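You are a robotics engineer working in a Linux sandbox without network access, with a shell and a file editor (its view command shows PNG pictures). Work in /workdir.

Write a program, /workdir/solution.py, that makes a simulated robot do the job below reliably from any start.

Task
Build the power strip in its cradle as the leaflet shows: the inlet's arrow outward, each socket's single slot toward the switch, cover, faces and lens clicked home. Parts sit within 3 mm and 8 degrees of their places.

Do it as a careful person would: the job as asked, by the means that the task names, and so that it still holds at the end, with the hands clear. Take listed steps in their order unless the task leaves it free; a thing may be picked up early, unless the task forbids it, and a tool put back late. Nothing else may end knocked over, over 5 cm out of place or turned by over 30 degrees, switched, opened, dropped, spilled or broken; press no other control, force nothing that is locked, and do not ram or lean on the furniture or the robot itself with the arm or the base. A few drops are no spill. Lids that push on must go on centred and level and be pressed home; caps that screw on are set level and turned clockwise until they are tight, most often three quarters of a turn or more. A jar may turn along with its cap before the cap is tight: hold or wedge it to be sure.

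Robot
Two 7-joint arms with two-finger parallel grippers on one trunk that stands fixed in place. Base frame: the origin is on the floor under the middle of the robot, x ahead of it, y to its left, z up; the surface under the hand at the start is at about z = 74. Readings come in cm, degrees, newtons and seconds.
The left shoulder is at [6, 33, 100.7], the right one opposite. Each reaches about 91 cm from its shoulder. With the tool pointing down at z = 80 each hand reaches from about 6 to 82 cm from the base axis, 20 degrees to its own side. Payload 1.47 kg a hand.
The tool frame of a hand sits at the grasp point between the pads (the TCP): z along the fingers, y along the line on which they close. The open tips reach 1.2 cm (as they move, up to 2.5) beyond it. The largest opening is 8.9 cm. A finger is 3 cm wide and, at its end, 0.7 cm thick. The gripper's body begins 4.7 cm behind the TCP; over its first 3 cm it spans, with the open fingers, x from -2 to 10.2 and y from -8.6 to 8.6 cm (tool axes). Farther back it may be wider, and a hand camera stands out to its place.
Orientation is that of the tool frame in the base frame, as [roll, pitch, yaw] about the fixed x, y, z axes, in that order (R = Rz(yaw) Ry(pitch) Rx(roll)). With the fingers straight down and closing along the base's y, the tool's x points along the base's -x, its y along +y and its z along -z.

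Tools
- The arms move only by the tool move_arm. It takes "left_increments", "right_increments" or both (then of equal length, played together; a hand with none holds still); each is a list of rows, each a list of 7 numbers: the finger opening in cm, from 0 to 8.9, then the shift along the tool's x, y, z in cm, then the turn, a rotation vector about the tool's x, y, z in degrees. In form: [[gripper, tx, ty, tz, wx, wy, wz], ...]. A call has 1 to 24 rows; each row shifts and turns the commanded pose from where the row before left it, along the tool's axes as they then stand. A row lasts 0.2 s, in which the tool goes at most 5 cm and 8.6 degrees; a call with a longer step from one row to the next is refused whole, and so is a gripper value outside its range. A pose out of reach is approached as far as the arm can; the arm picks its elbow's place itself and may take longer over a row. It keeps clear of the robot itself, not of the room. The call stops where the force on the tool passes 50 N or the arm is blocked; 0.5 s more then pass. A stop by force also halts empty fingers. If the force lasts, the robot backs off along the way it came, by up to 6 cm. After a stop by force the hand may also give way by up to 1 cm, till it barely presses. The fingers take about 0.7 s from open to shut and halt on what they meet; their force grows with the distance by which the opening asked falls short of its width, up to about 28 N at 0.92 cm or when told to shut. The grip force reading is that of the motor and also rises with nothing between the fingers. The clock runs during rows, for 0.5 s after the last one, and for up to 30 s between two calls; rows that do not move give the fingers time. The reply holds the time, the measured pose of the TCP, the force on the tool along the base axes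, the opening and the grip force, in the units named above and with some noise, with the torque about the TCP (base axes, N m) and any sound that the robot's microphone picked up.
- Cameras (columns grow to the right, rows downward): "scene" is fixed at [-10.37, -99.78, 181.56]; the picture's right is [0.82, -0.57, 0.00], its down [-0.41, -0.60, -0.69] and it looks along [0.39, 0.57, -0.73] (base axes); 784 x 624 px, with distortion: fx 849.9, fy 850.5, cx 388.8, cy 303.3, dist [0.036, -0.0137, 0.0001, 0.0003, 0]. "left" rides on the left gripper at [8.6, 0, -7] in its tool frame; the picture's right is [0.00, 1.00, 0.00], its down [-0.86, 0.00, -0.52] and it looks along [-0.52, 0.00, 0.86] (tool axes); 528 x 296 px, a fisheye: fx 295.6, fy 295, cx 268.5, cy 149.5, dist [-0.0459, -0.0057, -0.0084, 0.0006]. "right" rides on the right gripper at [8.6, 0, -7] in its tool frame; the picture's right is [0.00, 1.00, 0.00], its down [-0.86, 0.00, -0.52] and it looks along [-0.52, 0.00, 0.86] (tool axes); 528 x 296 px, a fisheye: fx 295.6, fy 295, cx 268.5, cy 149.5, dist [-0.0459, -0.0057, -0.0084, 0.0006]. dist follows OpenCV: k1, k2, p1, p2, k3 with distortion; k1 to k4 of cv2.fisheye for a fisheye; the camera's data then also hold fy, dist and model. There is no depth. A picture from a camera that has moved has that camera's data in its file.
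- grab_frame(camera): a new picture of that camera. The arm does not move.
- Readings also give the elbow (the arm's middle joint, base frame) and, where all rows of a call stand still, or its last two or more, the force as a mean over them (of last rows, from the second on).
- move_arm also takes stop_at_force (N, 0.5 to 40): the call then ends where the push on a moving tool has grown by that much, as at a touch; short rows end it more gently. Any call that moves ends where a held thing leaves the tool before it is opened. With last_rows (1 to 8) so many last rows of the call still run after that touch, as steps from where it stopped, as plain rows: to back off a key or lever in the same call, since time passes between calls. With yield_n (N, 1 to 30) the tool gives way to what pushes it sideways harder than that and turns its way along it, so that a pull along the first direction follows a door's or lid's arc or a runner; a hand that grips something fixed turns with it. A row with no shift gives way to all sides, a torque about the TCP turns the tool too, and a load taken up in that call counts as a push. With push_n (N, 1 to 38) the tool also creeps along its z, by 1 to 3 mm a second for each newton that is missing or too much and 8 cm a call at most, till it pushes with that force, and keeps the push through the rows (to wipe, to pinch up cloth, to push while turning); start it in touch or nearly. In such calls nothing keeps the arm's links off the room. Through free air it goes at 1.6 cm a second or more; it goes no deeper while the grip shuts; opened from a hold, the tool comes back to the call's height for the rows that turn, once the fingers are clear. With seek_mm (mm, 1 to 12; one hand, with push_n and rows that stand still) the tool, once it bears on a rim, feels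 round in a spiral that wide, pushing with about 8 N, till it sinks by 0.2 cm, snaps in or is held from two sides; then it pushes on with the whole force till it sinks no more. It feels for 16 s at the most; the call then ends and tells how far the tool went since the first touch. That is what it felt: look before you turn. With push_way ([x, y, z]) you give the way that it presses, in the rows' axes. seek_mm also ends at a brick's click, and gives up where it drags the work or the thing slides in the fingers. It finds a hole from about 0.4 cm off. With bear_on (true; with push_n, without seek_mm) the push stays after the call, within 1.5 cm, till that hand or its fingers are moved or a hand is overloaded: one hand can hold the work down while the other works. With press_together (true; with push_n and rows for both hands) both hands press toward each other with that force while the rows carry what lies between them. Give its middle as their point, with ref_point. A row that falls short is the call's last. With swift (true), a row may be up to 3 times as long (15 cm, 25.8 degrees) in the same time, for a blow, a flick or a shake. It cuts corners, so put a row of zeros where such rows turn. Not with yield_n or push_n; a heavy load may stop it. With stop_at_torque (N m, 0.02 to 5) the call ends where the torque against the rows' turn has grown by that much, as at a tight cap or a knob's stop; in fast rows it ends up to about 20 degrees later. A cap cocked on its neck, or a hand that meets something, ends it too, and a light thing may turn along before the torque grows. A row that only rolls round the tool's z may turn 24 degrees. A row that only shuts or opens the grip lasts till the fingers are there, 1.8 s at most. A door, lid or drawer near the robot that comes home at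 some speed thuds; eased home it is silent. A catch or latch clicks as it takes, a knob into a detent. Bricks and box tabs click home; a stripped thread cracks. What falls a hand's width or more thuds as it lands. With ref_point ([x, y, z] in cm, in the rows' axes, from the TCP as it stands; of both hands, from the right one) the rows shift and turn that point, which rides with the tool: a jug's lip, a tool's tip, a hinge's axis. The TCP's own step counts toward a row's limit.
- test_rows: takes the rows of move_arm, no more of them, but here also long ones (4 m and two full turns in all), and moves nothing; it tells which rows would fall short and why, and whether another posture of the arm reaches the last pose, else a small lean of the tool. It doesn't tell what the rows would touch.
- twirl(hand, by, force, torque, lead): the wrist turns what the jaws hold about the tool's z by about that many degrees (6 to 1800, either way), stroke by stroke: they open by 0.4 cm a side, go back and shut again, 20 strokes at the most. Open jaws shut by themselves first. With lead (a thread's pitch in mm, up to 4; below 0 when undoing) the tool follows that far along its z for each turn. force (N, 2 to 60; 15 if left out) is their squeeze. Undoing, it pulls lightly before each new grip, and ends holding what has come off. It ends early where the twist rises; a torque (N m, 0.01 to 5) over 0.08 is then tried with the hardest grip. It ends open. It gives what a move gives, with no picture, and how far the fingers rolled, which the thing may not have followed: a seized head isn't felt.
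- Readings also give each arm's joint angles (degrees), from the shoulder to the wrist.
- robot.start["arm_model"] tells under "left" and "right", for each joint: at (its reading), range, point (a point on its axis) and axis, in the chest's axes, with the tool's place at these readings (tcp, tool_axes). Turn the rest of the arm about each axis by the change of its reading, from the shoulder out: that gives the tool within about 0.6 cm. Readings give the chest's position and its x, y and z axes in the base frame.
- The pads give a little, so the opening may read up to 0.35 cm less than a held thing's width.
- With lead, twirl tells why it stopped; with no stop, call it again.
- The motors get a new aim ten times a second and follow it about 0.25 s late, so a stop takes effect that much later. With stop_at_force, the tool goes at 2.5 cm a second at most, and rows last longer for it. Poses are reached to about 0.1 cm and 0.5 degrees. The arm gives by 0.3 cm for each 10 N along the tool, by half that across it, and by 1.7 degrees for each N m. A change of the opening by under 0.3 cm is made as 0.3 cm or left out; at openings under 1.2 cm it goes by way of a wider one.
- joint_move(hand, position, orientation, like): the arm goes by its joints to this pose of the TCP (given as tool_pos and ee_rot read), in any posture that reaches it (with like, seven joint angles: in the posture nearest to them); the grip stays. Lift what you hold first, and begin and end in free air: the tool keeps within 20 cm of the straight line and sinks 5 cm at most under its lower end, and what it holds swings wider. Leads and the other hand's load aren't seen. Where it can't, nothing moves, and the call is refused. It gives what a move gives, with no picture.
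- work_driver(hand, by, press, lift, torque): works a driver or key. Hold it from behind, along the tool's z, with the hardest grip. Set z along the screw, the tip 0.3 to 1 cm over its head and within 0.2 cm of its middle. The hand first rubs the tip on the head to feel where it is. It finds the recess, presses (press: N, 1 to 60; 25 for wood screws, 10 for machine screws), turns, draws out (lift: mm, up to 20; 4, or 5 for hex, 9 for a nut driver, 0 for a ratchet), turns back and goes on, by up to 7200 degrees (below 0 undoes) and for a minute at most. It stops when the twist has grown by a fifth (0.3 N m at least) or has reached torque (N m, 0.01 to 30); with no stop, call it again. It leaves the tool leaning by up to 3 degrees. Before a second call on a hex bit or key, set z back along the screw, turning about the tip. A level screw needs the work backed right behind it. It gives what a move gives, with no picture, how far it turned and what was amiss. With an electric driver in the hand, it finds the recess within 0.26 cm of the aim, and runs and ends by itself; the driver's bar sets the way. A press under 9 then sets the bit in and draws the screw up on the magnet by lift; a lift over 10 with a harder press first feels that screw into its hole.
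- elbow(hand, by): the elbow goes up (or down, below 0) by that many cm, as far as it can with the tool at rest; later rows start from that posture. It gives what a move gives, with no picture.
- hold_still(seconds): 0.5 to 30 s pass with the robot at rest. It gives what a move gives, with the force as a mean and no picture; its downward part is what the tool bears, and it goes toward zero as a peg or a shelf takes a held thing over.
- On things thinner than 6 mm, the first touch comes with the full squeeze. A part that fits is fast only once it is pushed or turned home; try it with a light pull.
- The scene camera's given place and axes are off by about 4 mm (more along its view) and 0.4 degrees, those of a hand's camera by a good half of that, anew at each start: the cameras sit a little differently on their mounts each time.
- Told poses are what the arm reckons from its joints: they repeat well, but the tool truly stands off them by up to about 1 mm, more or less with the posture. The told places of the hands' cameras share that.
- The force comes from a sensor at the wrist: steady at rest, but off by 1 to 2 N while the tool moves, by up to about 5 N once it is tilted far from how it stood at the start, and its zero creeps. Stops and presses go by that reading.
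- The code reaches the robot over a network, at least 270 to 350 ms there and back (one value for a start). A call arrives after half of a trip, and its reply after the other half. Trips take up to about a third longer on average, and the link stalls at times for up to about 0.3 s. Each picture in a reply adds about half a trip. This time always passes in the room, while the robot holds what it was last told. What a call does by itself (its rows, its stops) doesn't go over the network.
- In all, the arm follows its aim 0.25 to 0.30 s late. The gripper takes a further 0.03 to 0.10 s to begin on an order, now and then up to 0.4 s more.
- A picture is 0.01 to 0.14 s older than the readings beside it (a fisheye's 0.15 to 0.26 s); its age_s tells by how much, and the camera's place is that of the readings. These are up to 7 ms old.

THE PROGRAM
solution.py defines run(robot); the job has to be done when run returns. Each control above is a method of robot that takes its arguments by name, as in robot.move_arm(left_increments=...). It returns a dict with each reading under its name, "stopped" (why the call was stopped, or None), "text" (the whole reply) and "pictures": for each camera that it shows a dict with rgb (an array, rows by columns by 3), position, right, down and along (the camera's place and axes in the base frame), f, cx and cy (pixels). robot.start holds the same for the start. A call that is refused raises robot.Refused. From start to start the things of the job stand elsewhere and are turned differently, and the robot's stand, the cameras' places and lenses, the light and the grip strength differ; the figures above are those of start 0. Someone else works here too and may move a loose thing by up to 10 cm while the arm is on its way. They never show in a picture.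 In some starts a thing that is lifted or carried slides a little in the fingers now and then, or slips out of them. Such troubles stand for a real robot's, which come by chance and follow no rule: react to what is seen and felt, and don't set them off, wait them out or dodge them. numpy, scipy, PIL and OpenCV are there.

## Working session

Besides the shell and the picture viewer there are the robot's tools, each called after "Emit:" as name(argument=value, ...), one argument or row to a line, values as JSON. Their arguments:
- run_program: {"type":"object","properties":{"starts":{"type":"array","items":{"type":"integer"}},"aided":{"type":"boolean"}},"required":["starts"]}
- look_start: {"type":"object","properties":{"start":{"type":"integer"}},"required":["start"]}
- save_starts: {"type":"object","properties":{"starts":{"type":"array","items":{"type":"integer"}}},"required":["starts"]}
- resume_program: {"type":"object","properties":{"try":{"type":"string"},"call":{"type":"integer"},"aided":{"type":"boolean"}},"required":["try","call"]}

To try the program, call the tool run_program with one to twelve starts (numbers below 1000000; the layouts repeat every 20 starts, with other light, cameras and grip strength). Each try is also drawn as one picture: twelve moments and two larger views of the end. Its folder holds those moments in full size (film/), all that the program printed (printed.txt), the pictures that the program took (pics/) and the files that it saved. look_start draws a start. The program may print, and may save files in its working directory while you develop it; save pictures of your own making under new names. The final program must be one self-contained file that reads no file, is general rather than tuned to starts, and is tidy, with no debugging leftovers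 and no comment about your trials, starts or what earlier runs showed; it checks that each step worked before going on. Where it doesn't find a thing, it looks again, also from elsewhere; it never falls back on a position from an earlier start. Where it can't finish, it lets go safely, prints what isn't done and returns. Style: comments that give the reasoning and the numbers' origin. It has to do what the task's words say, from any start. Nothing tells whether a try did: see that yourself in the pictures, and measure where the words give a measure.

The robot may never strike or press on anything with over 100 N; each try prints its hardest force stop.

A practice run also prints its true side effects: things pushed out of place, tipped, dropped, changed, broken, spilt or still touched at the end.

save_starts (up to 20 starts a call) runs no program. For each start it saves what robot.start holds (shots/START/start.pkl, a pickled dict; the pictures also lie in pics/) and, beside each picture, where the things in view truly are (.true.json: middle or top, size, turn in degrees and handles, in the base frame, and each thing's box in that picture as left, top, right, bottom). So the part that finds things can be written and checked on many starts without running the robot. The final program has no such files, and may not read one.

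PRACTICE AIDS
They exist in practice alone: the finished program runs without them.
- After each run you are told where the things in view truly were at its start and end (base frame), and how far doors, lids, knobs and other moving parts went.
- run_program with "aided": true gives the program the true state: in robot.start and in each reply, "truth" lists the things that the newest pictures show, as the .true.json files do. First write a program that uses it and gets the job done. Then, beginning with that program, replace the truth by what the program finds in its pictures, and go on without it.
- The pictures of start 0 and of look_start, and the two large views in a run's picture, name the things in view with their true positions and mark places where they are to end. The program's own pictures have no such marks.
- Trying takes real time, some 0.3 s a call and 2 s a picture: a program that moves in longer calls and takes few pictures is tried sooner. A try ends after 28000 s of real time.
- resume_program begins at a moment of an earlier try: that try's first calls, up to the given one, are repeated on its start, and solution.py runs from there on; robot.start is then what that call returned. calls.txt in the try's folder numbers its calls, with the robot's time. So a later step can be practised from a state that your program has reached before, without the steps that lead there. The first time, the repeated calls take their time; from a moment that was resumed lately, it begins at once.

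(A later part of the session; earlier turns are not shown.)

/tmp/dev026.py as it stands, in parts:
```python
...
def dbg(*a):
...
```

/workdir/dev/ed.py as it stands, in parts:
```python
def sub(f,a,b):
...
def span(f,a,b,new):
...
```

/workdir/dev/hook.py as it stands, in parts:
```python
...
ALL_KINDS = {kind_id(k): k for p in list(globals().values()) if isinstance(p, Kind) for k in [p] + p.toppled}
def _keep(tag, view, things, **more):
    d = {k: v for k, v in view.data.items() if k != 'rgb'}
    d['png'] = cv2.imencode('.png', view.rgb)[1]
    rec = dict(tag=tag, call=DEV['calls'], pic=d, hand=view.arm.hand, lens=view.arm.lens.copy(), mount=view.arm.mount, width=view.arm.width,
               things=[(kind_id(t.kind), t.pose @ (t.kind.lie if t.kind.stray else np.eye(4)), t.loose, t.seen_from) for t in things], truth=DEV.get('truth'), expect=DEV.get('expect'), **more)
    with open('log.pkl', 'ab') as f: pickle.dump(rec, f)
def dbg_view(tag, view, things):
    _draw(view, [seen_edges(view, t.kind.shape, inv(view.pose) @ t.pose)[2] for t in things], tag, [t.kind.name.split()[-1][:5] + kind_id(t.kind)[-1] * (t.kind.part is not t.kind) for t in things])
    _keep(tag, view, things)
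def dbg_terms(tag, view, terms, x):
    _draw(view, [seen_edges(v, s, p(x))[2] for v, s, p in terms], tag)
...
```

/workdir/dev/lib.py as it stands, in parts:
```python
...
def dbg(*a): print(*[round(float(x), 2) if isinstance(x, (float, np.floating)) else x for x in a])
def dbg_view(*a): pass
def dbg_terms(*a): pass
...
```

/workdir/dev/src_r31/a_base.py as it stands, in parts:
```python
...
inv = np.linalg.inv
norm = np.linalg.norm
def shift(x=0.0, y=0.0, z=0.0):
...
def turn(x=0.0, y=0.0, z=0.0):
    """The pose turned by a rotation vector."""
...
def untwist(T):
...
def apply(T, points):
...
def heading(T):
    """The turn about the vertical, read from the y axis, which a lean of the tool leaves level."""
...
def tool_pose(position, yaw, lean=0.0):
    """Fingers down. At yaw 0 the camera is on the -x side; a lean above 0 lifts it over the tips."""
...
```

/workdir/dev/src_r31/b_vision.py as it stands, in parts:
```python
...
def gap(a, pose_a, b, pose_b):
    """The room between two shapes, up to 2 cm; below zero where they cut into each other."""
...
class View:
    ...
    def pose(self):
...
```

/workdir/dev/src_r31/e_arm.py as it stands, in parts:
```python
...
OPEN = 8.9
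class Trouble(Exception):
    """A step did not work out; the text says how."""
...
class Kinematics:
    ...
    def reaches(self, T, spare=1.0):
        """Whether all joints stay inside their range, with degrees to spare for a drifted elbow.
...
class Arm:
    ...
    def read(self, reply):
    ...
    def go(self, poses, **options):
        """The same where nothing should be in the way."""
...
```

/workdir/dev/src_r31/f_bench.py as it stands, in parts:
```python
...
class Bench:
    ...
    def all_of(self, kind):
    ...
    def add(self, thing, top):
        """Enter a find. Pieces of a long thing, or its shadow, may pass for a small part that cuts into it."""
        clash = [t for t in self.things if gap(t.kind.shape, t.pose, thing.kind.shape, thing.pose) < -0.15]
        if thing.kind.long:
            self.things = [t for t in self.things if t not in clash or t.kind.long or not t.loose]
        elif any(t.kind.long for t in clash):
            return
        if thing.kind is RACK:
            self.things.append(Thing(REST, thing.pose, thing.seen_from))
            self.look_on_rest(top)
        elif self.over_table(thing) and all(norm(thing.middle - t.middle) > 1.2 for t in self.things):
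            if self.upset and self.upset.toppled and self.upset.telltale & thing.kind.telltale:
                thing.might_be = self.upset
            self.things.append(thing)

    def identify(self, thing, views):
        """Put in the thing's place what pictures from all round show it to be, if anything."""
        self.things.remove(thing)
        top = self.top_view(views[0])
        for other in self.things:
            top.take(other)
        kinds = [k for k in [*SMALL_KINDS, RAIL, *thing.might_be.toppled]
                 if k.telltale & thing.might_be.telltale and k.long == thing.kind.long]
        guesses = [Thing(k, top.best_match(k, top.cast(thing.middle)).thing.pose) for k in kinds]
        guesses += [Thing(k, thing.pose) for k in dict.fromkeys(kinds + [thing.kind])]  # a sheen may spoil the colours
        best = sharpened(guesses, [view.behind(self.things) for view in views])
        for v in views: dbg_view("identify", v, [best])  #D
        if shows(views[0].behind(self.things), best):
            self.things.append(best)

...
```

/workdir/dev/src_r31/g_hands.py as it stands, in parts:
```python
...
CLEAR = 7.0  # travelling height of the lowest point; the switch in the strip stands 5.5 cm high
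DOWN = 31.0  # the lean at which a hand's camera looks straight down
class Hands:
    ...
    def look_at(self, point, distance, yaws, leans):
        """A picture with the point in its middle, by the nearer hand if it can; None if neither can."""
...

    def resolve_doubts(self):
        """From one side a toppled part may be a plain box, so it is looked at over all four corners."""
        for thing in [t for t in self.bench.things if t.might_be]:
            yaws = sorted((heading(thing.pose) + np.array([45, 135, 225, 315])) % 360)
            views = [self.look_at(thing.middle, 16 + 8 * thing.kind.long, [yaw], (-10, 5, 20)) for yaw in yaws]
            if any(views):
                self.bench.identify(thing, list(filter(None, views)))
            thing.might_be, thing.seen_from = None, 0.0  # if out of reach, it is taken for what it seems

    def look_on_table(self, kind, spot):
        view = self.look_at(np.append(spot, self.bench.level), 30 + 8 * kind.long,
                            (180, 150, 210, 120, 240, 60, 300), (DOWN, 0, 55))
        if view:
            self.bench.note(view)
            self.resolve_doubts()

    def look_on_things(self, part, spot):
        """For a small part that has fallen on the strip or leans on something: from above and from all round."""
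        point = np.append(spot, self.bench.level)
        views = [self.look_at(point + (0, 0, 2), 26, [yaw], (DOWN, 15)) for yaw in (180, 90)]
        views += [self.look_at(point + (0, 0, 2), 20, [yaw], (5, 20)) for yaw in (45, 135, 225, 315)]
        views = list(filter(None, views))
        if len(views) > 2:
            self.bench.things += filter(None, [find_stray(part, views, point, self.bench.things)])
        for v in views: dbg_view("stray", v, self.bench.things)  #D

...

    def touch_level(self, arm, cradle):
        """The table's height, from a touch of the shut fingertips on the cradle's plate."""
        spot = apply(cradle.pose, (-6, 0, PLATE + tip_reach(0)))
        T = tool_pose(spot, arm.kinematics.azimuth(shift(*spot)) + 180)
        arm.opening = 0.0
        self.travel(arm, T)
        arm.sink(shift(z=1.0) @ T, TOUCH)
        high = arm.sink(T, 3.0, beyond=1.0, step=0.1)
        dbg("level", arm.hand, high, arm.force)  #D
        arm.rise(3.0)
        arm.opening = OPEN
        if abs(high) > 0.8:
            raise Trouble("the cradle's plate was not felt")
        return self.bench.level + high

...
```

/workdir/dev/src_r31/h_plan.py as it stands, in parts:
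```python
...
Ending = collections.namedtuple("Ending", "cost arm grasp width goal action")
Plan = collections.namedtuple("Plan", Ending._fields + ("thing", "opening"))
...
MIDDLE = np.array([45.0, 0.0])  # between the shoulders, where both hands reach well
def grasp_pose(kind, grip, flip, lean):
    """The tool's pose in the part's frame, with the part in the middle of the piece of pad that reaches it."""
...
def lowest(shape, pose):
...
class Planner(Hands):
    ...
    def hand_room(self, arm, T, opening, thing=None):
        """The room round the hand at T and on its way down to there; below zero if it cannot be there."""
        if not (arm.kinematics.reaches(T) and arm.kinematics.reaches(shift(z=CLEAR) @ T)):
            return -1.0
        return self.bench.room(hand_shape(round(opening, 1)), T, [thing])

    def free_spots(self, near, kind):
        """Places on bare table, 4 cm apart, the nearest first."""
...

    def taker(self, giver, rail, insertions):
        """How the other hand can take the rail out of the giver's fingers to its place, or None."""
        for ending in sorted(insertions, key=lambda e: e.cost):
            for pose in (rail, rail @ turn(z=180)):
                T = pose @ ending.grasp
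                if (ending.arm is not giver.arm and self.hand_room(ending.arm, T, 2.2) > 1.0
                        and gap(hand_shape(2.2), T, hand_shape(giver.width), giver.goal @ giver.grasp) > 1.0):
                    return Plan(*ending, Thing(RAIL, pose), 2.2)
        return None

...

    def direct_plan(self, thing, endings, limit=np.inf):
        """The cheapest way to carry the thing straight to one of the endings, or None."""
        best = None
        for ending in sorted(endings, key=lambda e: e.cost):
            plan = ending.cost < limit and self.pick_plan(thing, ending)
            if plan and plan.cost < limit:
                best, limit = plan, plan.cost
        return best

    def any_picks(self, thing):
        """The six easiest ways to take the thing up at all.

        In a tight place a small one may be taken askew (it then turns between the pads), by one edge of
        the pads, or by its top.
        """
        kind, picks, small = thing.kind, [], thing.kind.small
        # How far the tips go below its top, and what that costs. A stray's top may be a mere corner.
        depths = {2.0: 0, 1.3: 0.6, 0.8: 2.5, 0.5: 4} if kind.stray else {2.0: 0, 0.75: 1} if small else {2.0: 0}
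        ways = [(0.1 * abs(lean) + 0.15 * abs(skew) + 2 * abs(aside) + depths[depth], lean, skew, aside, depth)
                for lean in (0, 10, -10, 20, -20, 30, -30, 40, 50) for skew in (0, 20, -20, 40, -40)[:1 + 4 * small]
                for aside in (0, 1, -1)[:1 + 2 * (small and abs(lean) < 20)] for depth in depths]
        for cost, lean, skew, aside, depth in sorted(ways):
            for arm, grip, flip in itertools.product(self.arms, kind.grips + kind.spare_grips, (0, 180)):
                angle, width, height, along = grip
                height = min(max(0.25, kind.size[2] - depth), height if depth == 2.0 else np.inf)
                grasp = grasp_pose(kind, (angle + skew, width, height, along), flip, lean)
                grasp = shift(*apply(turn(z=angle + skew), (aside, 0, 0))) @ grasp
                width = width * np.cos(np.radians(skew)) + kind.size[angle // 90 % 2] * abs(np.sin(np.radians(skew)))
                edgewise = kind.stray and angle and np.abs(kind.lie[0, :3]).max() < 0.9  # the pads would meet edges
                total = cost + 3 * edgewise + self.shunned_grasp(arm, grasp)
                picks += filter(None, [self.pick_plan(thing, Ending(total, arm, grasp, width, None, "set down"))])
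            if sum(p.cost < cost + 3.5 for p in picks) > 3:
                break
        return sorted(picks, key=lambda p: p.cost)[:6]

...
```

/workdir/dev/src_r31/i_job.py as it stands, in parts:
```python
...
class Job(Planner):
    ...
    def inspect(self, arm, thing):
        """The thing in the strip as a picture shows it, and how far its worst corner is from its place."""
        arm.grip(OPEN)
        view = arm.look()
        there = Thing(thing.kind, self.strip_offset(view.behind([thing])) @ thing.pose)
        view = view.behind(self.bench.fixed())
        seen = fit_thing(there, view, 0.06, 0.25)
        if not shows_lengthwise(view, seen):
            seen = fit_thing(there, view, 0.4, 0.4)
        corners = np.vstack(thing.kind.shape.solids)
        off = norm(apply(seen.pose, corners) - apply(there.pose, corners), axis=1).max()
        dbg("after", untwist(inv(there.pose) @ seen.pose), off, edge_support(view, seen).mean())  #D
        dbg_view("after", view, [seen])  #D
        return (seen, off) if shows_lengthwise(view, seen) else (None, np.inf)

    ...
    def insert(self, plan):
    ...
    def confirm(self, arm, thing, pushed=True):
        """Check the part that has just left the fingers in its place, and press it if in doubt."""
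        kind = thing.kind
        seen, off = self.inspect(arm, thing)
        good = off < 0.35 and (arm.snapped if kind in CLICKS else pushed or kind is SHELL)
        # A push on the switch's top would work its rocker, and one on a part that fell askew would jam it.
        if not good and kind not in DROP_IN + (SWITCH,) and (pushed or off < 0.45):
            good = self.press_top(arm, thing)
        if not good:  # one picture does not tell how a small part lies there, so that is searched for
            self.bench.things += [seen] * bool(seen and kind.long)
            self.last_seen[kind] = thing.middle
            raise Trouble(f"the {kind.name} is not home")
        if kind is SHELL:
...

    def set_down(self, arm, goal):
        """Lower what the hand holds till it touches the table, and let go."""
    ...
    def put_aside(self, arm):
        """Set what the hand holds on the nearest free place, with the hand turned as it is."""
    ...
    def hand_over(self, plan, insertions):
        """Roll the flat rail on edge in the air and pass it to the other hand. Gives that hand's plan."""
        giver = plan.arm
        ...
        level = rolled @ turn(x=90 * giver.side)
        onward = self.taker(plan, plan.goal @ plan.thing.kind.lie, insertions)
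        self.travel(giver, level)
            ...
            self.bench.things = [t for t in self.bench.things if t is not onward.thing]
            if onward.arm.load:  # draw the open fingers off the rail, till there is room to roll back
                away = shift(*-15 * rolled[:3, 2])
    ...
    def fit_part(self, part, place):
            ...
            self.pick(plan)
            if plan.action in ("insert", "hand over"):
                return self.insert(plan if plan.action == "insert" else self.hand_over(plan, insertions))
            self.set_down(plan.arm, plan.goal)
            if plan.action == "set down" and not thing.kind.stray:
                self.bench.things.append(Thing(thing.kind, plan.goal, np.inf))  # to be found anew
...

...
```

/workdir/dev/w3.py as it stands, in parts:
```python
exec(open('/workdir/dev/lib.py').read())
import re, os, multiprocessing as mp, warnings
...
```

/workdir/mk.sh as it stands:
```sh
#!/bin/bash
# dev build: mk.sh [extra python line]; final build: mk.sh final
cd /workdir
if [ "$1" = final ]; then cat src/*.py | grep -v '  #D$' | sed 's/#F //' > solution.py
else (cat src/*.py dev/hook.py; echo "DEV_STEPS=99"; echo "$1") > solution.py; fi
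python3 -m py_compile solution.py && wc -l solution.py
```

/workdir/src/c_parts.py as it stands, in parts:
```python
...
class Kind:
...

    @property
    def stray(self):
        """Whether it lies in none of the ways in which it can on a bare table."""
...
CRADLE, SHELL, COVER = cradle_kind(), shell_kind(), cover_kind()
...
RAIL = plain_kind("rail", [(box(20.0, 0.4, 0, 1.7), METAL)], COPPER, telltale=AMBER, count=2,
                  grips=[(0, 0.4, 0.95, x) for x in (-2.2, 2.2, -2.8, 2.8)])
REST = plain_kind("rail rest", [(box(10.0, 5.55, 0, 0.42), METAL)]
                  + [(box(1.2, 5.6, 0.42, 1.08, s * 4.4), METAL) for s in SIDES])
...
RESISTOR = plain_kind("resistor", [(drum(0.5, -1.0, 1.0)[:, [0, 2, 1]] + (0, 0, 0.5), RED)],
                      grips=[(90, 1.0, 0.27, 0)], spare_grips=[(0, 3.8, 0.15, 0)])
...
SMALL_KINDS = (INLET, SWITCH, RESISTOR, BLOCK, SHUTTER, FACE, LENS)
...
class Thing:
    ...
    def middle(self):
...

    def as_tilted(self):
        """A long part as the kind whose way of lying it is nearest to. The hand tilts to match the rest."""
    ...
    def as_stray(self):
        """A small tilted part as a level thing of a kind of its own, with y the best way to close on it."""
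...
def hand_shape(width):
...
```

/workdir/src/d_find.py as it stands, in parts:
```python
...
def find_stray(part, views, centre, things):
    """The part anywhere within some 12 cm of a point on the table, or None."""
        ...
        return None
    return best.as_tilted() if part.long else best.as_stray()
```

View /tmp/a.png

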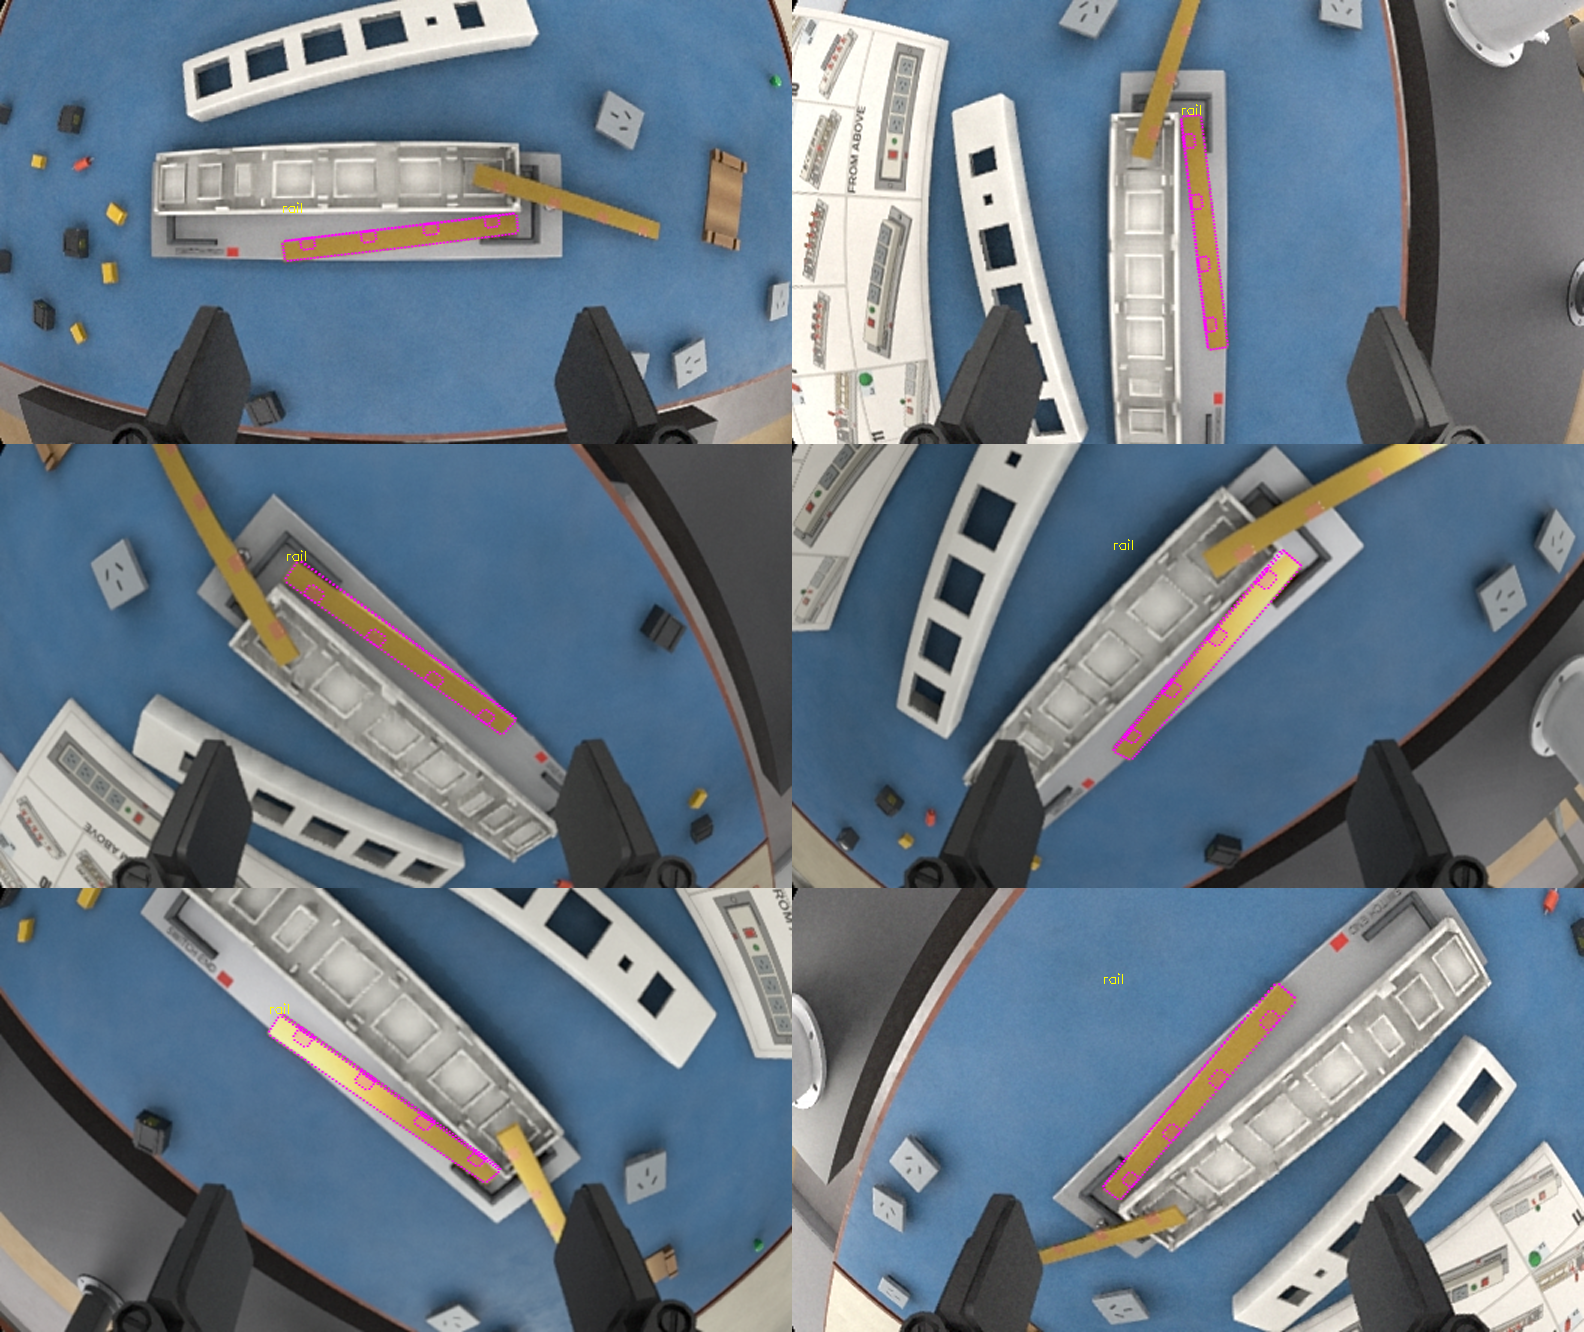

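```bash
cd /workdir; sed -n 127,137p runs/032_start5/log.txt | cut -c1-260; cat dev/ed.py res.sh
```

```text
[102] PLAN rail insert right [39.56 -9.75 76.13] yaw -89.84 lean -0.0 0.4 2.2 [39.88 -8.28 75.1 ]
    .103 r 1  [39.5  -7.58 88.58] off [-0.05 -0.05 -0.02 -0.11 -0.01  0.04] F [ 0.   0.  -0.4] w 2.16 J [ 13. 134. -53.]  
[104] close rail [39.5  -9.87 76.13] -89.81 0.65
    .105 r 21 {'stop_at_force': 6.0} [39.57 -7.63 78.62] off [ 0.08  0.02 -0.08 -0.21  0.09  0.01] F [ 0.1 -0.1 -0.3] w 2.16 J [ 12. 139. -49.]  
[106] bottom [ 0.05  0.16 -0.  ] -0.12 0.5
    .107 r 1  [39.49 -7.76 78.64] off [-0.08 -0.13  0.02 -0.21  0.19  0.01] F [-2.   0.1 -0.1] w 0.24 J [ 12. 139. -49.]  
[107] held 0.24 [ 0.27  0.06 -0.07 -0.19  0.21  0.13]
    .108 r 3  [39.55 -7.67 84.48] off [-0.02 -0.04  0.03 -0.21  0.09  0.01] F [ 0.6  0.2 -1.7] w 0.19 J [ 13. 137. -52.]  
    .109 r 1  [39.81 -6.36 84.45] off [-0.06 -0.01  0.02  0.01 -0.1  -0.05] F [ 0.1 -0.1 -1.5] w 0.19 J [ 14. 135. -51.]  
    .110 r 9 {'stop_at_force': 6.0} [39.88 -6.41 80.41] off [ 0.01 -0.06 -0.07  0.01 -0.1  -0.05] F [ 0.3  0.1 -1.9] w 0.19 J [ 13. 136. -49.]  
[111] load [-0.01  0.02 -0.    0.01  0.01  0.05  0.  ] 0.11 [ 0.28 -0.11 -0.07 -0.03 -0.27 -0.14 -0.  ] 0.53 across 0.15
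def sub(f,a,b):
    f='/workdir/'+(f if '/' in f else 'src/'+f); s=open(f).read(); assert s.count(a)==1,(f,a,s.count(a)); open(f,'w').write(s.replace(a,b))
def span(f,a,b,new):
    f='/workdir/'+(f if '/' in f else 'src/'+f); s=open(f).read(); i=s.index(a); j=s.index(b,i) if b else len(s); open(f,'w').write(s[:i]+new+s[j:])
#!/bin/bash
# res.sh RUN CALL [extra line]: dev build that goes on from that run's saved state
cd /workdir; ./mk.sh "$3"
python3 - $1 $2 >> solution.py <<'P'
import sys,glob,base64,zlib
r=sys.argv[1].split(':'); f=glob.glob('/workdir/runs/%03d_%s/state%04d.pkl'%(int(r[0]),'start'+r[1] if r[1:] else '*',int(sys.argv[2])))[0]
print('RESUME=(%d,%r)'%(int(sys.argv[2]),base64.b64encode(zlib.compress(open(f,'rb').read())).decode()))
P
```

```bash
cd /workdir; cat > /tmp/e2.py <<'EOF'
exec(open('/workdir/dev/ed.py').read())
sub('c_parts.py','''                  grips=[(0, 0.4, 0.95, x) for x in (-2.2, 2.2, -2.8, 2.8)])
''','''                  grips=[(0, 0.4, 0.95, x) for x in (-2.2, 2.2, -2.8, 2.8)],
                  spare_grips=[(0, 0.4, 0.95, x) for x in (-5, 5, -8, 8)])
''')
sub('f_bench.py','''            if self.upset and self.upset.toppled and self.upset.telltale & thing.kind.telltale:
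                thing.might_be = self.upset
''','''            upset = self.upset
            if upset and upset.long and thing.kind.part is upset or thing.kind in self.lookalikes(upset):
                thing.might_be = upset
''') if False else None
sub('f_bench.py','''            if self.upset and self.upset.toppled and self.upset.telltale & thing.kind.telltale:
                thing.might_be = self.upset
''','''            if self.upset not in (None, CRADLE, RESISTOR) and self.upset.resembles(thing.kind):
                thing.might_be = self.upset
''')
sub('c_parts.py','''    @property
    def stray(self):''','''    def resembles(self, other):
        return bool(self.telltale & other.telltale) and self.long == other.long

    @property
    def stray(self):''')
sub('f_bench.py','''        """Put in the thing's place what pictures from all round show it to be, if anything."""
''','''        """Put in a small thing's place what pictures from all round show it to be, if anything."""
''')
sub('f_bench.py','''        kinds = [k for k in [*SMALL_KINDS, RAIL, *thing.might_be.toppled]
                 if k.telltale & thing.might_be.telltale and k.long == thing.kind.long]
''','''        kinds = [k for k in [*SMALL_KINDS, *thing.might_be.toppled] if k.resembles(thing.might_be)]
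''')
span('g_hands.py','    def resolve_doubts(self):','    def look_on_table','''    def resolve_doubts(self):
        """From one side a toppled part may be a plain box, so it is looked at over all four corners.

        A long one may also seem to lie flat when it leans on something.
        """
        for thing in [t for t in self.bench.things if t.might_be]:
            if thing.kind.long:
                self.bench.things.remove(thing)
                self.look_on_things(thing.might_be, thing.middle[:2], thing)
            else:
                yaws = sorted((heading(thing.pose) + np.array([45, 135, 225, 315])) % 360)
                views = [self.look_at(thing.middle, 16, [yaw], (-10, 5, 20)) for yaw in yaws]
                if any(views):
                    self.bench.identify(thing, list(filter(None, views)))
            thing.might_be, thing.seen_from = None, 0.0  # if out of reach, it is taken for what it seems

''')
span('g_hands.py','    def look_on_things(','    def touch_level','''    def look_on_things(self, part, spot, seeming=None):
        """For a part that has fallen on the strip or leans on something: from above and from all round."""
        point, far = np.append(spot, self.bench.level), 10 * part.long
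        views = [self.look_at(point + (0, 0, 2), 26 + far, [yaw], (DOWN, 15)) for yaw in (180, 90)]
        views += [self.look_at(point + (0, 0, 2), 20 + far, [yaw], (5, 20)) for yaw in (45, 135, 225, 315)]
        views = list(filter(None, views))
        for v in views: dbg_view("stray", v, self.bench.things, kind=part.name, where=point)  #D
        found = len(views) > 2 and find_stray(part, views, point, self.bench.things)
        self.bench.things += filter(None, [found or seeming])
        if found: dbg_view("found", views[-1], [found])  #D

    def search(self, kind, near):
        """Look for one more thing of the kind: round a place, then in ever wider rings, then along the strip."""
        known, self.bench.upset, near = len(self.bench.all_of(kind)), kind, near[:2]
        grid = sorted(itertools.product((32, 50, 68, 82), range(-70, 71, 20)), key=lambda spot: norm(spot - near))
        looks = [(self.look_on_table, spot) for spot in [near, near - (8, 0), near + (8, 0), *grid]]
        for cradle in self.bench.all_of(CRADLE):
            looks.insert(3 if kind.long else 7, (self.look_on_things, near))  # small parts bounce farther
            looks += [(self.look_on_things, apply(cradle.pose, (x, 0, 0))[:2]) for x in (-9, 9)]
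        for look, spot in looks:
            look(kind, spot)
            if len(self.bench.all_of(kind)) > known:
                return
        raise Trouble(f"no {kind.name} was found")

''')
sub('h_plan.py','''        if not (arm.kinematics.reaches(T) and arm.kinematics.reaches(shift(z=CLEAR) @ T)):
            return -1.0
        return self.bench.room(hand_shape(round(opening, 1)), T, [thing])
''','''        shape, reaches = hand_shape(round(opening, 1)), arm.kinematics.reaches
        if lowest(shape, T) < self.bench.level - 0.1 or not (reaches(T) and reaches(shift(z=CLEAR) @ T)):
            return -1.0
        return self.bench.room(shape, T, [thing])
''')
span('h_plan.py','    def taker(','    def direct_plan','''    def taker(self, giver, kind, insertions):
        """How the other hand can take the part out of the giver's fingers from above, or None.

        An upright rail goes straight to its place; anything else is set down, to be looked at anew.
        """
        rolled = Thing(kind.part, giver.goal @ kind.lie).as_tilted()
        arm, kind = next(arm for arm in self.arms if arm is not giver.arm), rolled.kind
        endings = sorted((e for e in insertions if e.arm is arm), key=lambda e: e.cost) if kind is RAIL else [
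            Ending(0.0, arm, grasp_pose(kind, grip, flip, 0), grip[1], None, "set down")
            for grip in kind.grips + kind.spare_grips for flip in (0, 180)]
        for ending, i in itertools.product(endings, range(kind.turns)):
            thing, opening = Thing(kind, rolled.pose @ turn(z=180 * i)), ending.width + 1.8
            T = thing.pose @ ending.grasp
            if (self.hand_room(arm, T, opening) > 1.0
                    and gap(hand_shape(opening), T, hand_shape(giver.width), giver.goal @ giver.grasp) > 1.0):
                return Plan(*ending, thing, opening)
        return None

    def handovers(self, kind, insertions):
        """The endings for a long toppled part: no hand can both get it off the table and stand it up.

        One hand takes it 7.5 cm from its middle and rolls over by a quarter turn, with the wrist out to
        its own side, high enough for the hand's 8.6 cm of half width to clear the strip.
        """
        found, (_, width, height, _) = [], kind.grips[0]
        for arm in self.arms:
            grasp = grasp_pose(kind, (0, width, height, 7.5 * arm.side), 90 + 90 * arm.side, 0)
            for spot in self.free_spots(MIDDLE, kind)[:40]:
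                level = tool_pose(spot + (7.5, 0, 16), 180)
                rolled = [level @ turn(x=-arm.side * a) for a in (0, 40, 80, 90)]
                ending = Ending(0.0, arm, grasp, width, rolled[-1] @ inv(grasp), "hand over")
                if (all(self.hand_room(arm, T, OPEN) > 1.5 for T in rolled[:-1])
                        and self.bench.room(kind.shape, ending.goal) > 1.5 and self.taker(ending, kind, insertions)):
                    found.append(ending)
                    break
        return found

    def pick_plan(self, thing, ending):
        """The ending with the way to take the thing up for it, or None."""
        T, perched = thing.pose @ ending.grasp, thing.kind.stray or thing.pose[2, 3] > self.bench.level + 0.6
        for spare, cost in ((1.8, 0.0), (0.9, 1.0)):
            opening = min(ending.width + spare + 3 * abs(T[2, 1]), OPEN)  # a rolled hand comes down askew
            room = self.hand_room(ending.arm, T, opening, thing)
            if room > 0.1 and perched:  # as the fingers shut they reach deeper, and must catch nothing else
                room = min(room, self.hand_room(ending.arm, T, ending.width, thing))
            if room > 0.1:
                return Plan(ending.cost + cost + 4 * max(0.0, 0.6 - room), *ending[1:], thing, opening)
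        return None

''')
sub('h_plan.py','''        depths = {2.0: 0, 1.3: 0.6, 0.8: 2.5, 0.5: 4} if kind.stray else {2.0: 0, 0.75: 1} if small else {2.0: 0}
''','''        depths = {2.0: 0, 1.3: 0.6, 0.8: 2.5, 0.5: 4} if kind.stray else {2.0: 0, 1.2 if kind is SHELL else 0.75: 1}
''')
sub('h_plan.py','''and what that costs. A stray's top may be a mere corner.''','''and what that costs. The top may be a mere corner, or the shell's catches.''')
sub('i_job.py','''        if not good:  # one picture does not tell how a small part lies there, so that is searched for
            self.bench.things += [seen] * bool(seen and kind.long)
''','''        if not good:  # one picture does not tell how it lies there, so it will be searched for
''')
sub('i_job.py','''"""Roll the flat rail on edge in the air and pass it to the other hand. Gives that hand's plan."""''','''"""Roll the long part over in the air and pass it to the other hand. Gives that hand's plan."""''')
sub('i_job.py','''self.taker(plan, plan.goal @ plan.thing.kind.lie, insertions)''','''self.taker(plan, plan.thing.kind, insertions)''')
sub('i_job.py','''draw the open fingers off the rail,''','''draw the open fingers off the part,''')
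sub('i_job.py','''            if plan.action in ("insert", "hand over"):
                return self.insert(plan if plan.action == "insert" else self.hand_over(plan, insertions))
            self.set_down(plan.arm, plan.goal)
''','''            if plan.action == "hand over":
                plan = self.hand_over(plan, insertions)
            if plan.action == "insert":
                return self.insert(plan)
            if plan.goal is None:
                self.put_aside(plan.arm)
                continue
            self.set_down(plan.arm, plan.goal)
''')
sub('dev/hook.py','''def dbg_view(tag, view, things):''','''def dbg_view(tag, view, things, **more):''')
sub('dev/hook.py','''    _keep(tag, view, things)
''','''    _keep(tag, view, things, **more)
''')
sub('dev/lib.py','def dbg_view(*a): pass','def dbg_view(*a,**k): pass')
EOF
python3 /tmp/e2.py; grep -n "def pick(" -A28 src/i_job.py | tail -12; ls runs/032_start8 runs/032_start10 | grep state
```

```text
92-        if norm((arm.pose - T)[:3, 3]) > 0.2:
93-            arm.go(between(arm.aim, shift(z=0.3) @ T) + [T])
94-        if thing.kind.size[2] < 0.6:  # so flat that the fingertips have to be on the table
95-            arm.sink(T, 3.0, beyond=0.4, step=0.1)
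96-        self.grasp(plan)
97-
98-    def strip_offset(self, view):
99-        """How far the strip shows from where it is reckoned to be: the arm's own error, and the shell's play."""
100-        fixed = self.bench.fixed()
101-        marks = [t for t in fixed if t.kind is not CRADLE]
102-        if sum(len(edge_support(view.behind(u for u in fixed if u is not t), t)) for t in marks) < 40:
103-            marks = fixed
state0072.pkl
state0088.pkl
state0105.pkl
state0122.pkl
state0247.pkl
state0269.pkl
state0283.pkl
state0299.pkl
state0319.pkl
state0335.pkl
state0352.pkl
state0368.pkl
state0384.pkl
state0399.pkl
state0414.pkl
state0433.pkl
state0074.pkl
state0089.pkl
state0107.pkl
state0125.pkl
state0143.pkl
state0158.pkl
state0172.pkl
state0188.pkl
state0204.pkl
state0220.pkl
state0237.pkl
state0254.pkl
state0270.pkl
state0285.pkl
state0300.pkl
state0318.pkl
```

```bash
cd /workdir; cat > /tmp/e3.py <<'EOF'
exec(open('/workdir/dev/ed.py').read())
sub('g_hands.py','self.look_on_things(thing.might_be, thing.middle[:2], thing)','self.look_on_things(thing.kind.part, thing.middle[:2], thing)')
sub('c_parts.py','''    def as_tilted(self):''','''    def apart(self, other):
        """How far its worst corner is from that of another thing of its kind."""
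        corners = np.vstack(self.kind.shape.solids)
        return norm(apply(self.pose, corners) - apply(other.pose, corners), axis=1).max()

    def as_tilted(self):''')
sub('i_job.py','''        corners = np.vstack(thing.kind.shape.solids)
        off = norm(apply(seen.pose, corners) - apply(there.pose, corners), axis=1).max()
        dbg("after", untwist(inv(there.pose) @ seen.pose), off, edge''','''        dbg("after", untwist(inv(there.pose) @ seen.pose), seen.apart(there), edge''')
sub('i_job.py','return (seen, off) if shows_lengthwise','return (seen, seen.apart(there)) if shows_lengthwise')
sub('d_find.py','''    return best.as_tilted() if part.long else best.as_stray()
''','''    if part.small:
        return best.as_stray()
    best = best.as_tilted()
    flat = Thing(best.kind, shift(*best.pose[:2, 3], centre[2]) @ turn(z=heading(best.pose)))
    return flat if flat.apart(best) < 0.35 else best  # nothing that it could lean on is so thin
''')
sub('i_job.py','''        self.grasp(plan)

''','''        self.grasp(plan)
        # A rail that fell into the shell may be wedged there, and would lift it. Sliding it to and fro on its
        # way out of the 0.8 cm deep clips turns the friction sideways, where the cradle takes it.
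        if thing.kind is RAIL and any(gap(SHELL.shape, t.pose, RAIL.shape, thing.pose) < 0.2
                                      for t in self.bench.all_of(SHELL)):
            along = thing.pose[:2, 0]
            arm.go([shift(*0.35 * np.sin(i * np.pi / 2) * along, i / 30) @ arm.aim for i in range(1, 25)])

''')
EOF
python3 /tmp/e3.py; ls runs/032_start5 | grep state; grep STATE runs/032_start5/log.txt; ./res.sh 32:5 90 'DEV_STEPS=2; DEV_DROP=lambda rng,step,seed: int(rng.integers(0,4)) if step in (0,1,2,14) else None'; grep -n "DROPPED" runs/032_start*/log.txt | cut -c1-100
```

```text
state0075.pkl
state0090.pkl
state0200.pkl
[75] STATE step 0 time 157.5
[90] STATE step 1 time 202.4
[200] STATE step 1 time 430.7
2432 solution.py
runs/032_start0/log.txt:555:[428] DROPPED cover 0 [ 56.78 -13.56  80.91]
runs/032_start1/log.txt:115:[97] DROPPED rail 2 [45.   -8.29 81.03]
runs/032_start1/log.txt:163:[130] DROPPED rail 3 [48.8  -8.31 81.05]
runs/032_start10/log.txt:537:[422] DROPPED cover 3 [51.89 -3.42 81.09]
runs/032_start11/log.txt:445:[319] DROPPED cover 2 [51.86 -3.32 80.93]
runs/032_start3/log.txt:95:[84] DROPPED shell 2 [ 41.88 -13.38  81.  ]
runs/032_start4/log.txt:453:[320] DROPPED cover 3 [ 46.8  -13.42  81.22]
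runs/032_start5/log.txt:118:[98] DROPPED rail 3 [39.8  -8.24 81.04]
runs/032_start6/log.txt:106:[86] DROPPED rail 1 [59.97 -8.51 81.02]
runs/032_start7/log.txt:94:[83] DROPPED shell 1 [41.93 -3.34 80.8 ]
runs/032_start8/log.txt:428:[307] DROPPED cover 2 [41.87 -8.34 80.99]
runs/032_start9/log.txt:472:[347] DROPPED cover 1 [ 46.96 -18.27  80.93]
```

Emit:
resume_program(
  try="032_start5",
  call=90,
  aided=true,
)

```text
start 5: the program ran to its end; ended at 521 s after 111 calls; force stops 0; side effects: none; picture: runs/033_start5/film.png
truly, at the start (base frame, cm): lower shell middle [29.8, -7.1, 74.9], turned -92.0 degrees; contact rail middle [42.9, -41.6, 75.2], turned -12.0 degrees; contact rail middle [42.1, -45.3, 75.2], turned -12.0 degrees; mains inlet middle [55.7, 46.2, 75.5], turned 153.0 degrees; rocker switch middle [35.7, 43.0, 76.2], turned -104.0 degrees; sleeved resistor middle [46.9, 26.0, 74.5], turned -167.0 degrees; contact block middle [23.1, 4.5, 75.0], turned 110.0 degrees; safety shutter middle [35.4, 21.5, 74.6], turned 95.0 degrees; contact block middle [38.4, 26.4, 75.0], turned -4.0 degrees; safety shutter middle [41.4, 20.3, 74.6], turned -33.0 degrees; contact block middle [52.1, 28.6, 75.0], turned -11.0 degrees; safety shutter middle [28.3, 27.6, 74.6], turned 120.0 degrees; contact block middle [29.8, 33.9, 75.0], turned -109.0 degrees; safety shutter middle [47.9, 34.7, 74.6], turned 169.0 degrees; strip cover middle [56.1, -4.3, 75.5], turned 103.0 degrees; socket face middle [30.6, -54.2, 74.7], turned -179.0 degrees
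truly, at the end (base frame, cm): lower shell middle [41.8, -3.4, 75.7], turned -90.0 degrees; contact rail middle [39.9, -8.4, 75.9], turned -90.0 degrees; contact rail middle [42.1, -45.2, 75.2], turned -12.0 degrees; mains inlet middle [55.7, 46.2, 75.5], turned 153.0 degrees; rocker switch middle [35.7, 43.0, 76.2], turned -104.0 degrees; sleeved resistor middle [46.9, 26.0, 74.5], turned -167.0 degrees; contact block middle [23.1, 4.5, 75.0], turned 110.0 degrees; safety shutter middle [35.4, 21.5, 74.6], turned 95.0 degrees; contact block middle [38.4, 26.4, 75.0], turned -4.0 degrees; safety shutter middle [41.4, 20.3, 74.6], turned -33.0 degrees; contact block middle [52.1, 28.6, 75.0], turned -11.0 degrees; safety shutter middle [28.3, 27.6, 74.6], turned 120.0 degrees; contact block middle [29.8, 33.9, 75.0], turned -109.0 degrees; safety shutter middle [47.9, 34.7, 74.6], turned 169.0 degrees; strip cover middle [56.1, -4.3, 75.5], turned 103.0 degrees; socket face middle [30.6, -54.2, 74.7], turned -179.0 degrees
real 467 cpu 77 steps 2 []
```

```bash
cd /workdir; grep -v "^    \." runs/033_start5/log.txt | cut -c1-170 | head -70; ./res.sh 32:8 299 'DEV_STEPS=15; DEV_DROP=lambda rng,step,seed: int(rng.integers(0,4)) if step in (0,1,2,14) else None'; grep STATE runs/032_start8/log.txt | tail -3
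```

```text
[90] STATE step 1 time 202.4
[90] PLAN rail insert right [ 42.87 -41.44  75.3 ] yaw 168.09 lean -0.0 0.4 2.2 [39.88 -8.28 75.1 ]
[93] close rail [ 42.96 -41.46  75.3 ] 168.19 0.88
[95] bottom [-0.04 -0.05  0.  ] -0.06 0.86
[96] held 0.4 [-0.03  0.11 -0.01 -0.1  -0.1   0.17]
[98] DROPPED rail 3 [39.75 -8.3  81.22]
Looking in its seat: the rail slipped out of the fingers
[98] TROUBLE the rail slipped out of the fingers over its seat
[101] strip [ 0.05  0.01 -0.18] 0.75
[101] after [ 2.52  0.04  0.23 -0.67 -0.08 -0.06] 2.53 0.43
[101] TROUBLE the rail is not home 
Trying again: the rail is not home
[104] elbow [ 35.7 -33.1  12.2 147.2 -21.9  45.8  59.9] [ 0.01  0.   -0.02] None
[117] stray (array([ 41.55, -20.6 ,  75.92]), np.float64(99.71948118779038), np.float64(845.369347763943), [np.float64(0.7880947744976116)])
[117] PLAN toppled rail hand over right [ 41.55 -20.6   75.92] yaw 90.85 lean -0.0 1.7 4.01 [32.    2.64 90.05]
[120] close toppled rail [ 41.54 -20.63  75.92] 90.83 0.86
[123] bottom [ 0.02 -0.01 -0.  ] -0.0 0.54
[127] TROUBLE the fingers shut to 0.0 cm on the toppled rail 
Trying again: the fingers shut to 0.0 cm on the toppled rail
[135] elbow [-23.4  -8.7  59.5 115.2 -17.5  87.7 127.9] [-0.02 -0.03 -0.02] None
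[138] elbow [ 10.2 -24.6   6.3 142.4   0.2  66.7 150.5] [ 0.02 -0.05 -0.01] None
[145] stray (array([ 40.65, -20.64,  75.94]), np.float64(99.98783863418832), np.float64(861.0212179313754), [np.float64(0.8160827013956812)])
[145] PLAN toppled rail hand over right [ 40.65 -20.64  75.94] yaw 90.13 lean -0.0 1.7 4.02 [32.    2.64 90.05]
[148] close toppled rail [ 40.66 -20.68  75.94] 90.04 0.87
[151] bottom [-0.04  0.04  0.  ] -0.02 0.56
[154] TROUBLE the fingers shut to 0.3 cm on the toppled rail 
Trying again: the fingers shut to 0.3 cm on the toppled rail
[162] elbow [ -6.6  -7.1  44.5 116.  -19.5  88.5 130.4] [-0.01 -0.03  0.  ] None
[171] stray (array([ 40.16, -20.7 ,  75.89]), np.float64(98.51782268493393), np.float64(853.789097023453), [np.float64(0.8011242570974509)])
[171] PLAN toppled rail hand over right [ 40.16 -20.7   75.89] yaw 81.24 lean -0.0 1.7 3.94 [32.    2.64 90.05]
[174] close toppled rail [ 40.14 -20.72  75.89] 81.28 0.84
[177] bottom [ 0.03  0.02 -0.  ] -0.12 0.73
[179] held 1.73 [-0.04 -0.02 -0.07 -0.01 -0.19  0.18]
[185] elbow [ 29.3 -12.6  16.7 124.8   4.7  67.1  43.7] [0.09 0.04 0.03] None
[187] bottom [ 0.07 -0.1   0.  ] 359.63 0.82
[188] held 0.45 [ 0.09  0.05  0.06  0.   -0.   -0.12]
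[194] load [ 0.03  0.   -0.    0.    0.01 -0.07 -0.  ] 0.62 [ 0.04  0.   -0.04  0.    0.13 -0.07 -0.  ] 0.63 across 0.01
[194] strip [ 0.01 -0.07 -0.33] 0.77
[195] touch rail [ 0.03 -0.05 -0.01] [-0.1  -0.1  -0.16] [0.4 0.1 0.1]
[196] pressed rail [ 0.04 -0.07 -0.01] [-0.1  -0.1  -0.16] [0.5 0.2 0.2]
[196] seated rail left [-0.12  0.07  0.01 -0.1  -0.09  0.16] [0. 0.] -0.39
[200] strip [-0.01 -0.13 -0.4 ] 0.77
[200] after [-0.02 -0.02 -0.03  0.09 -0.06 -0.06] 0.05 0.81
[200] STATE step 2 time 515.4
Not done: rail (1), inlet (1), switch (1), resistor (1), contact block (4), shutter (4), cover (1), socket face (4), lens (1)
2432 solution.py
[285] STATE step 13 time 630.1
[300] STATE step 14 time 657.4
[318] STATE step 14 time 691.5Traceback (most recent call last):
  File "<stdin>", line 2, in <module>
IndexError: list index out of range
```

```bash
cd /workdir; grep -A9 "^\[120\] close\|^\[148\] close\|^\[174\] close" runs/033_start5/log.txt | cut -c1-230; python3 dev/sh.py 33:5 2 300 v120_close v123_bottom v127_trouble v151_bottom 2>&1 | tail -3; cat dev/sh.py
```

```text
[120] close toppled rail [ 41.54 -20.63  75.92] 90.83 0.86
    .121 r 24 {'stop_at_force': 6.0} [ 41.71 -28.37  77.55] off [-0.14  0.06  0.01  0.04  0.24  0.17] F [ 0.1  0.  -0.3] w 4.0 J [  6. 143.  81.]  
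    .122 r 1 {'stop_at_force': 6.0} [ 41.66 -28.36  77.09] off [-0.19  0.07  0.05  0.04  0.24  0.17] F [ 0.2 -0.1 -0.5] w 4.0 J [  6. 143.  80.]  
[123] bottom [ 0.02 -0.01 -0.  ] -0.0 0.54
    .124 r 2  [ 41.92 -28.41  77.04] off [ 0.06  0.03 -0.    0.04  0.24  0.17] F [ 0.1 -0.5 -0.5] w 4.0 J [  5. 143.  80.]  
    .125 r 4 {'stop_at_force': 3.0} [ 41.94 -28.44  77.03] off [0.08 0.   0.39 0.04 0.24 0.17] F [-0.4 -0.4  0.7] w 3.97 J [  5. 143.  80.] stopped in row 3 (right hand): F 
    .126 r 1  [ 41.95 -28.52  77.16] off [ 0.09 -0.08  0.13  0.04  0.04  0.14] F [ 1.5 -1.1  2.3] w 0.0 J [  5. 143.  80.]  
    .127 r 1  [ 41.85 -28.49  77.03] off [-0.01 -0.05  0.    0.04  0.04  0.14] F [ 0.1 -0.2 -0.2] w 4.0 J [  5. 143.  80.]  
[127] TROUBLE the fingers shut to 0.0 cm on the toppled rail 
Trying again: the fingers shut to 0.0 cm on the toppled rail
--
[148] close toppled rail [ 40.66 -20.68  75.94] 90.04 0.87
    .149 r 24 {'stop_at_force': 6.0} [ 40.96 -28.47  77.61] off [ 0.1   0.02  0.07 -0.04 -0.03  0.19] F [ 0.5  0.  -0.1] w 4.03 J [ -4. 144.  80.]  
    .150 r 1 {'stop_at_force': 6.0} [ 40.98 -28.47  77.15] off [ 0.12  0.02  0.11 -0.14 -0.03  0.29] F [ 0.2  0.1 -0.2] w 4.03 J [ -4. 144.  79.]  
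[151] bottom [-0.04  0.04  0.  ] -0.02 0.56
    .152 r 5 {'stop_at_force': 3.0} [ 40.83 -28.45  77.06] off [ 0.01 -0.01  0.42 -0.14 -0.03  0.31] F [-0.3  0.   0.8] w 4.0 J [ -4. 145.  79.] stopped in row 3 (right hand): F 
    .153 r 1  [ 40.9  -28.43  77.18] off [ 0.08  0.01  0.12 -0.04  0.06  0.13] F [ 1.6 -0.3  2.4] w 0.35 J [ -4. 145.  79.]  
    .154 r 1  [ 40.78 -28.39  77.04] off [-0.04  0.05 -0.02 -0.04  0.06  0.23] F [ 0.4 -0.1 -0.4] w 3.97 J [ -4. 145.  79.]  
[154] TROUBLE the fingers shut to 0.3 cm on the toppled rail 
Trying again: the fingers shut to 0.3 cm on the toppled rail
    .156 r 3  [ 40.76 -28.43  83.34] off [-0.06  0.01 -0.06 -0.04 -0.03  0.11] F [-0.1  0.1 -0.3] w 8.88 J [ -5. 143.  84.]  
--
[174] close toppled rail [ 40.14 -20.72  75.89] 81.28 0.84
    .175 r 24 {'stop_at_force': 6.0} [ 38.93 -28.29  77.34] off [-0.19  0.17 -0.16 -0.16 -0.01  0.27] F [0.6 0.  0. ] w 3.97 J [ 17. 151.  86.]  
    .176 r 1 {'stop_at_force': 6.0} [ 38.97 -28.33  76.96] off [-0.15  0.13 -0.04 -0.28 -0.09  0.16] F [-0.3 -0.2  2.4] w 3.97 J [ 17. 151.  86.]  
[177] bottom [ 0.03  0.02 -0.  ] -0.12 0.73
    .178 r 4 {'stop_at_force': 3.0} [ 39.1  -28.33  76.93] off [-0.03  0.1   0.33 -0.28 -0.09  0.28] F [-0.7  0.3  1.6] w 3.97 J [ 17. 151.  86.] stopped in row 3 (right hand): F 
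    .179 r 1  [ 39.1  -28.46  76.93] off [-0.03 -0.03  0.   -0.16 -0.01  0.2 ] F [ 1.1 -0.6  0. ] w 1.73 J [ 17. 151.  86.]  
[179] held 1.73 [-0.04 -0.02 -0.07 -0.01 -0.19  0.18]
    .180 r 3  [ 39.06 -28.44  84.06] off [-0.07 -0.01 -0.01 -0.28 -0.09  0.28] F [ 1.  -0.3 -0.1] w 1.73 J [ 16. 149.  88.]  
    .181 r 24  [36.6   0.03 89.93] off [ 0.1   0.03 -0.12 -0.2   0.1   0.3 ] F [ 0.7 -0.2 -0.1] w 1.68 J [ 34. 127.  48.]  
    .182 r 1  [39.61  0.1  89.89] off [ 0.11  0.1  -0.16 -0.2   0.1  -0.1 ] F [ 0.6 -0.1 -0.4] w 1.68 J [ 32. 122.  48.]  
    ims+=[ims[0]*0]*(-len(ims)%cols)
          ~~~^^^
IndexError: list index out of range
import sys,glob,cv2,numpy as np
# sh.py RUN[:START] cols pattern...
r=sys.argv[1].split(':')
d=glob.glob('/workdir/runs/%03d_%s'%(int(r[0]),'start'+r[1] if r[1:] else '*'))[0]; cols=int(sys.argv[2])
fs=sum([sorted(glob.glob(f'{d}/v{p}*.jpg')) for p in sys.argv[3:]],[])
ims=[]
for f in fs:
    im=cv2.imread(f); cv2.putText(im,f.split('/')[-1][:-4],(5,20),0,.7,(0,255,255),2)
    w=min(1056,1700//cols); ims.append(cv2.resize(im,(w,w*592//1056),interpolation=cv2.INTER_AREA))
ims+=[ims[0]*0]*(-len(ims)%cols)
cv2.imwrite('/tmp/a.png',np.vstack([np.hstack(ims[i:i+cols]) for i in range(0,len(ims),cols)]))
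```

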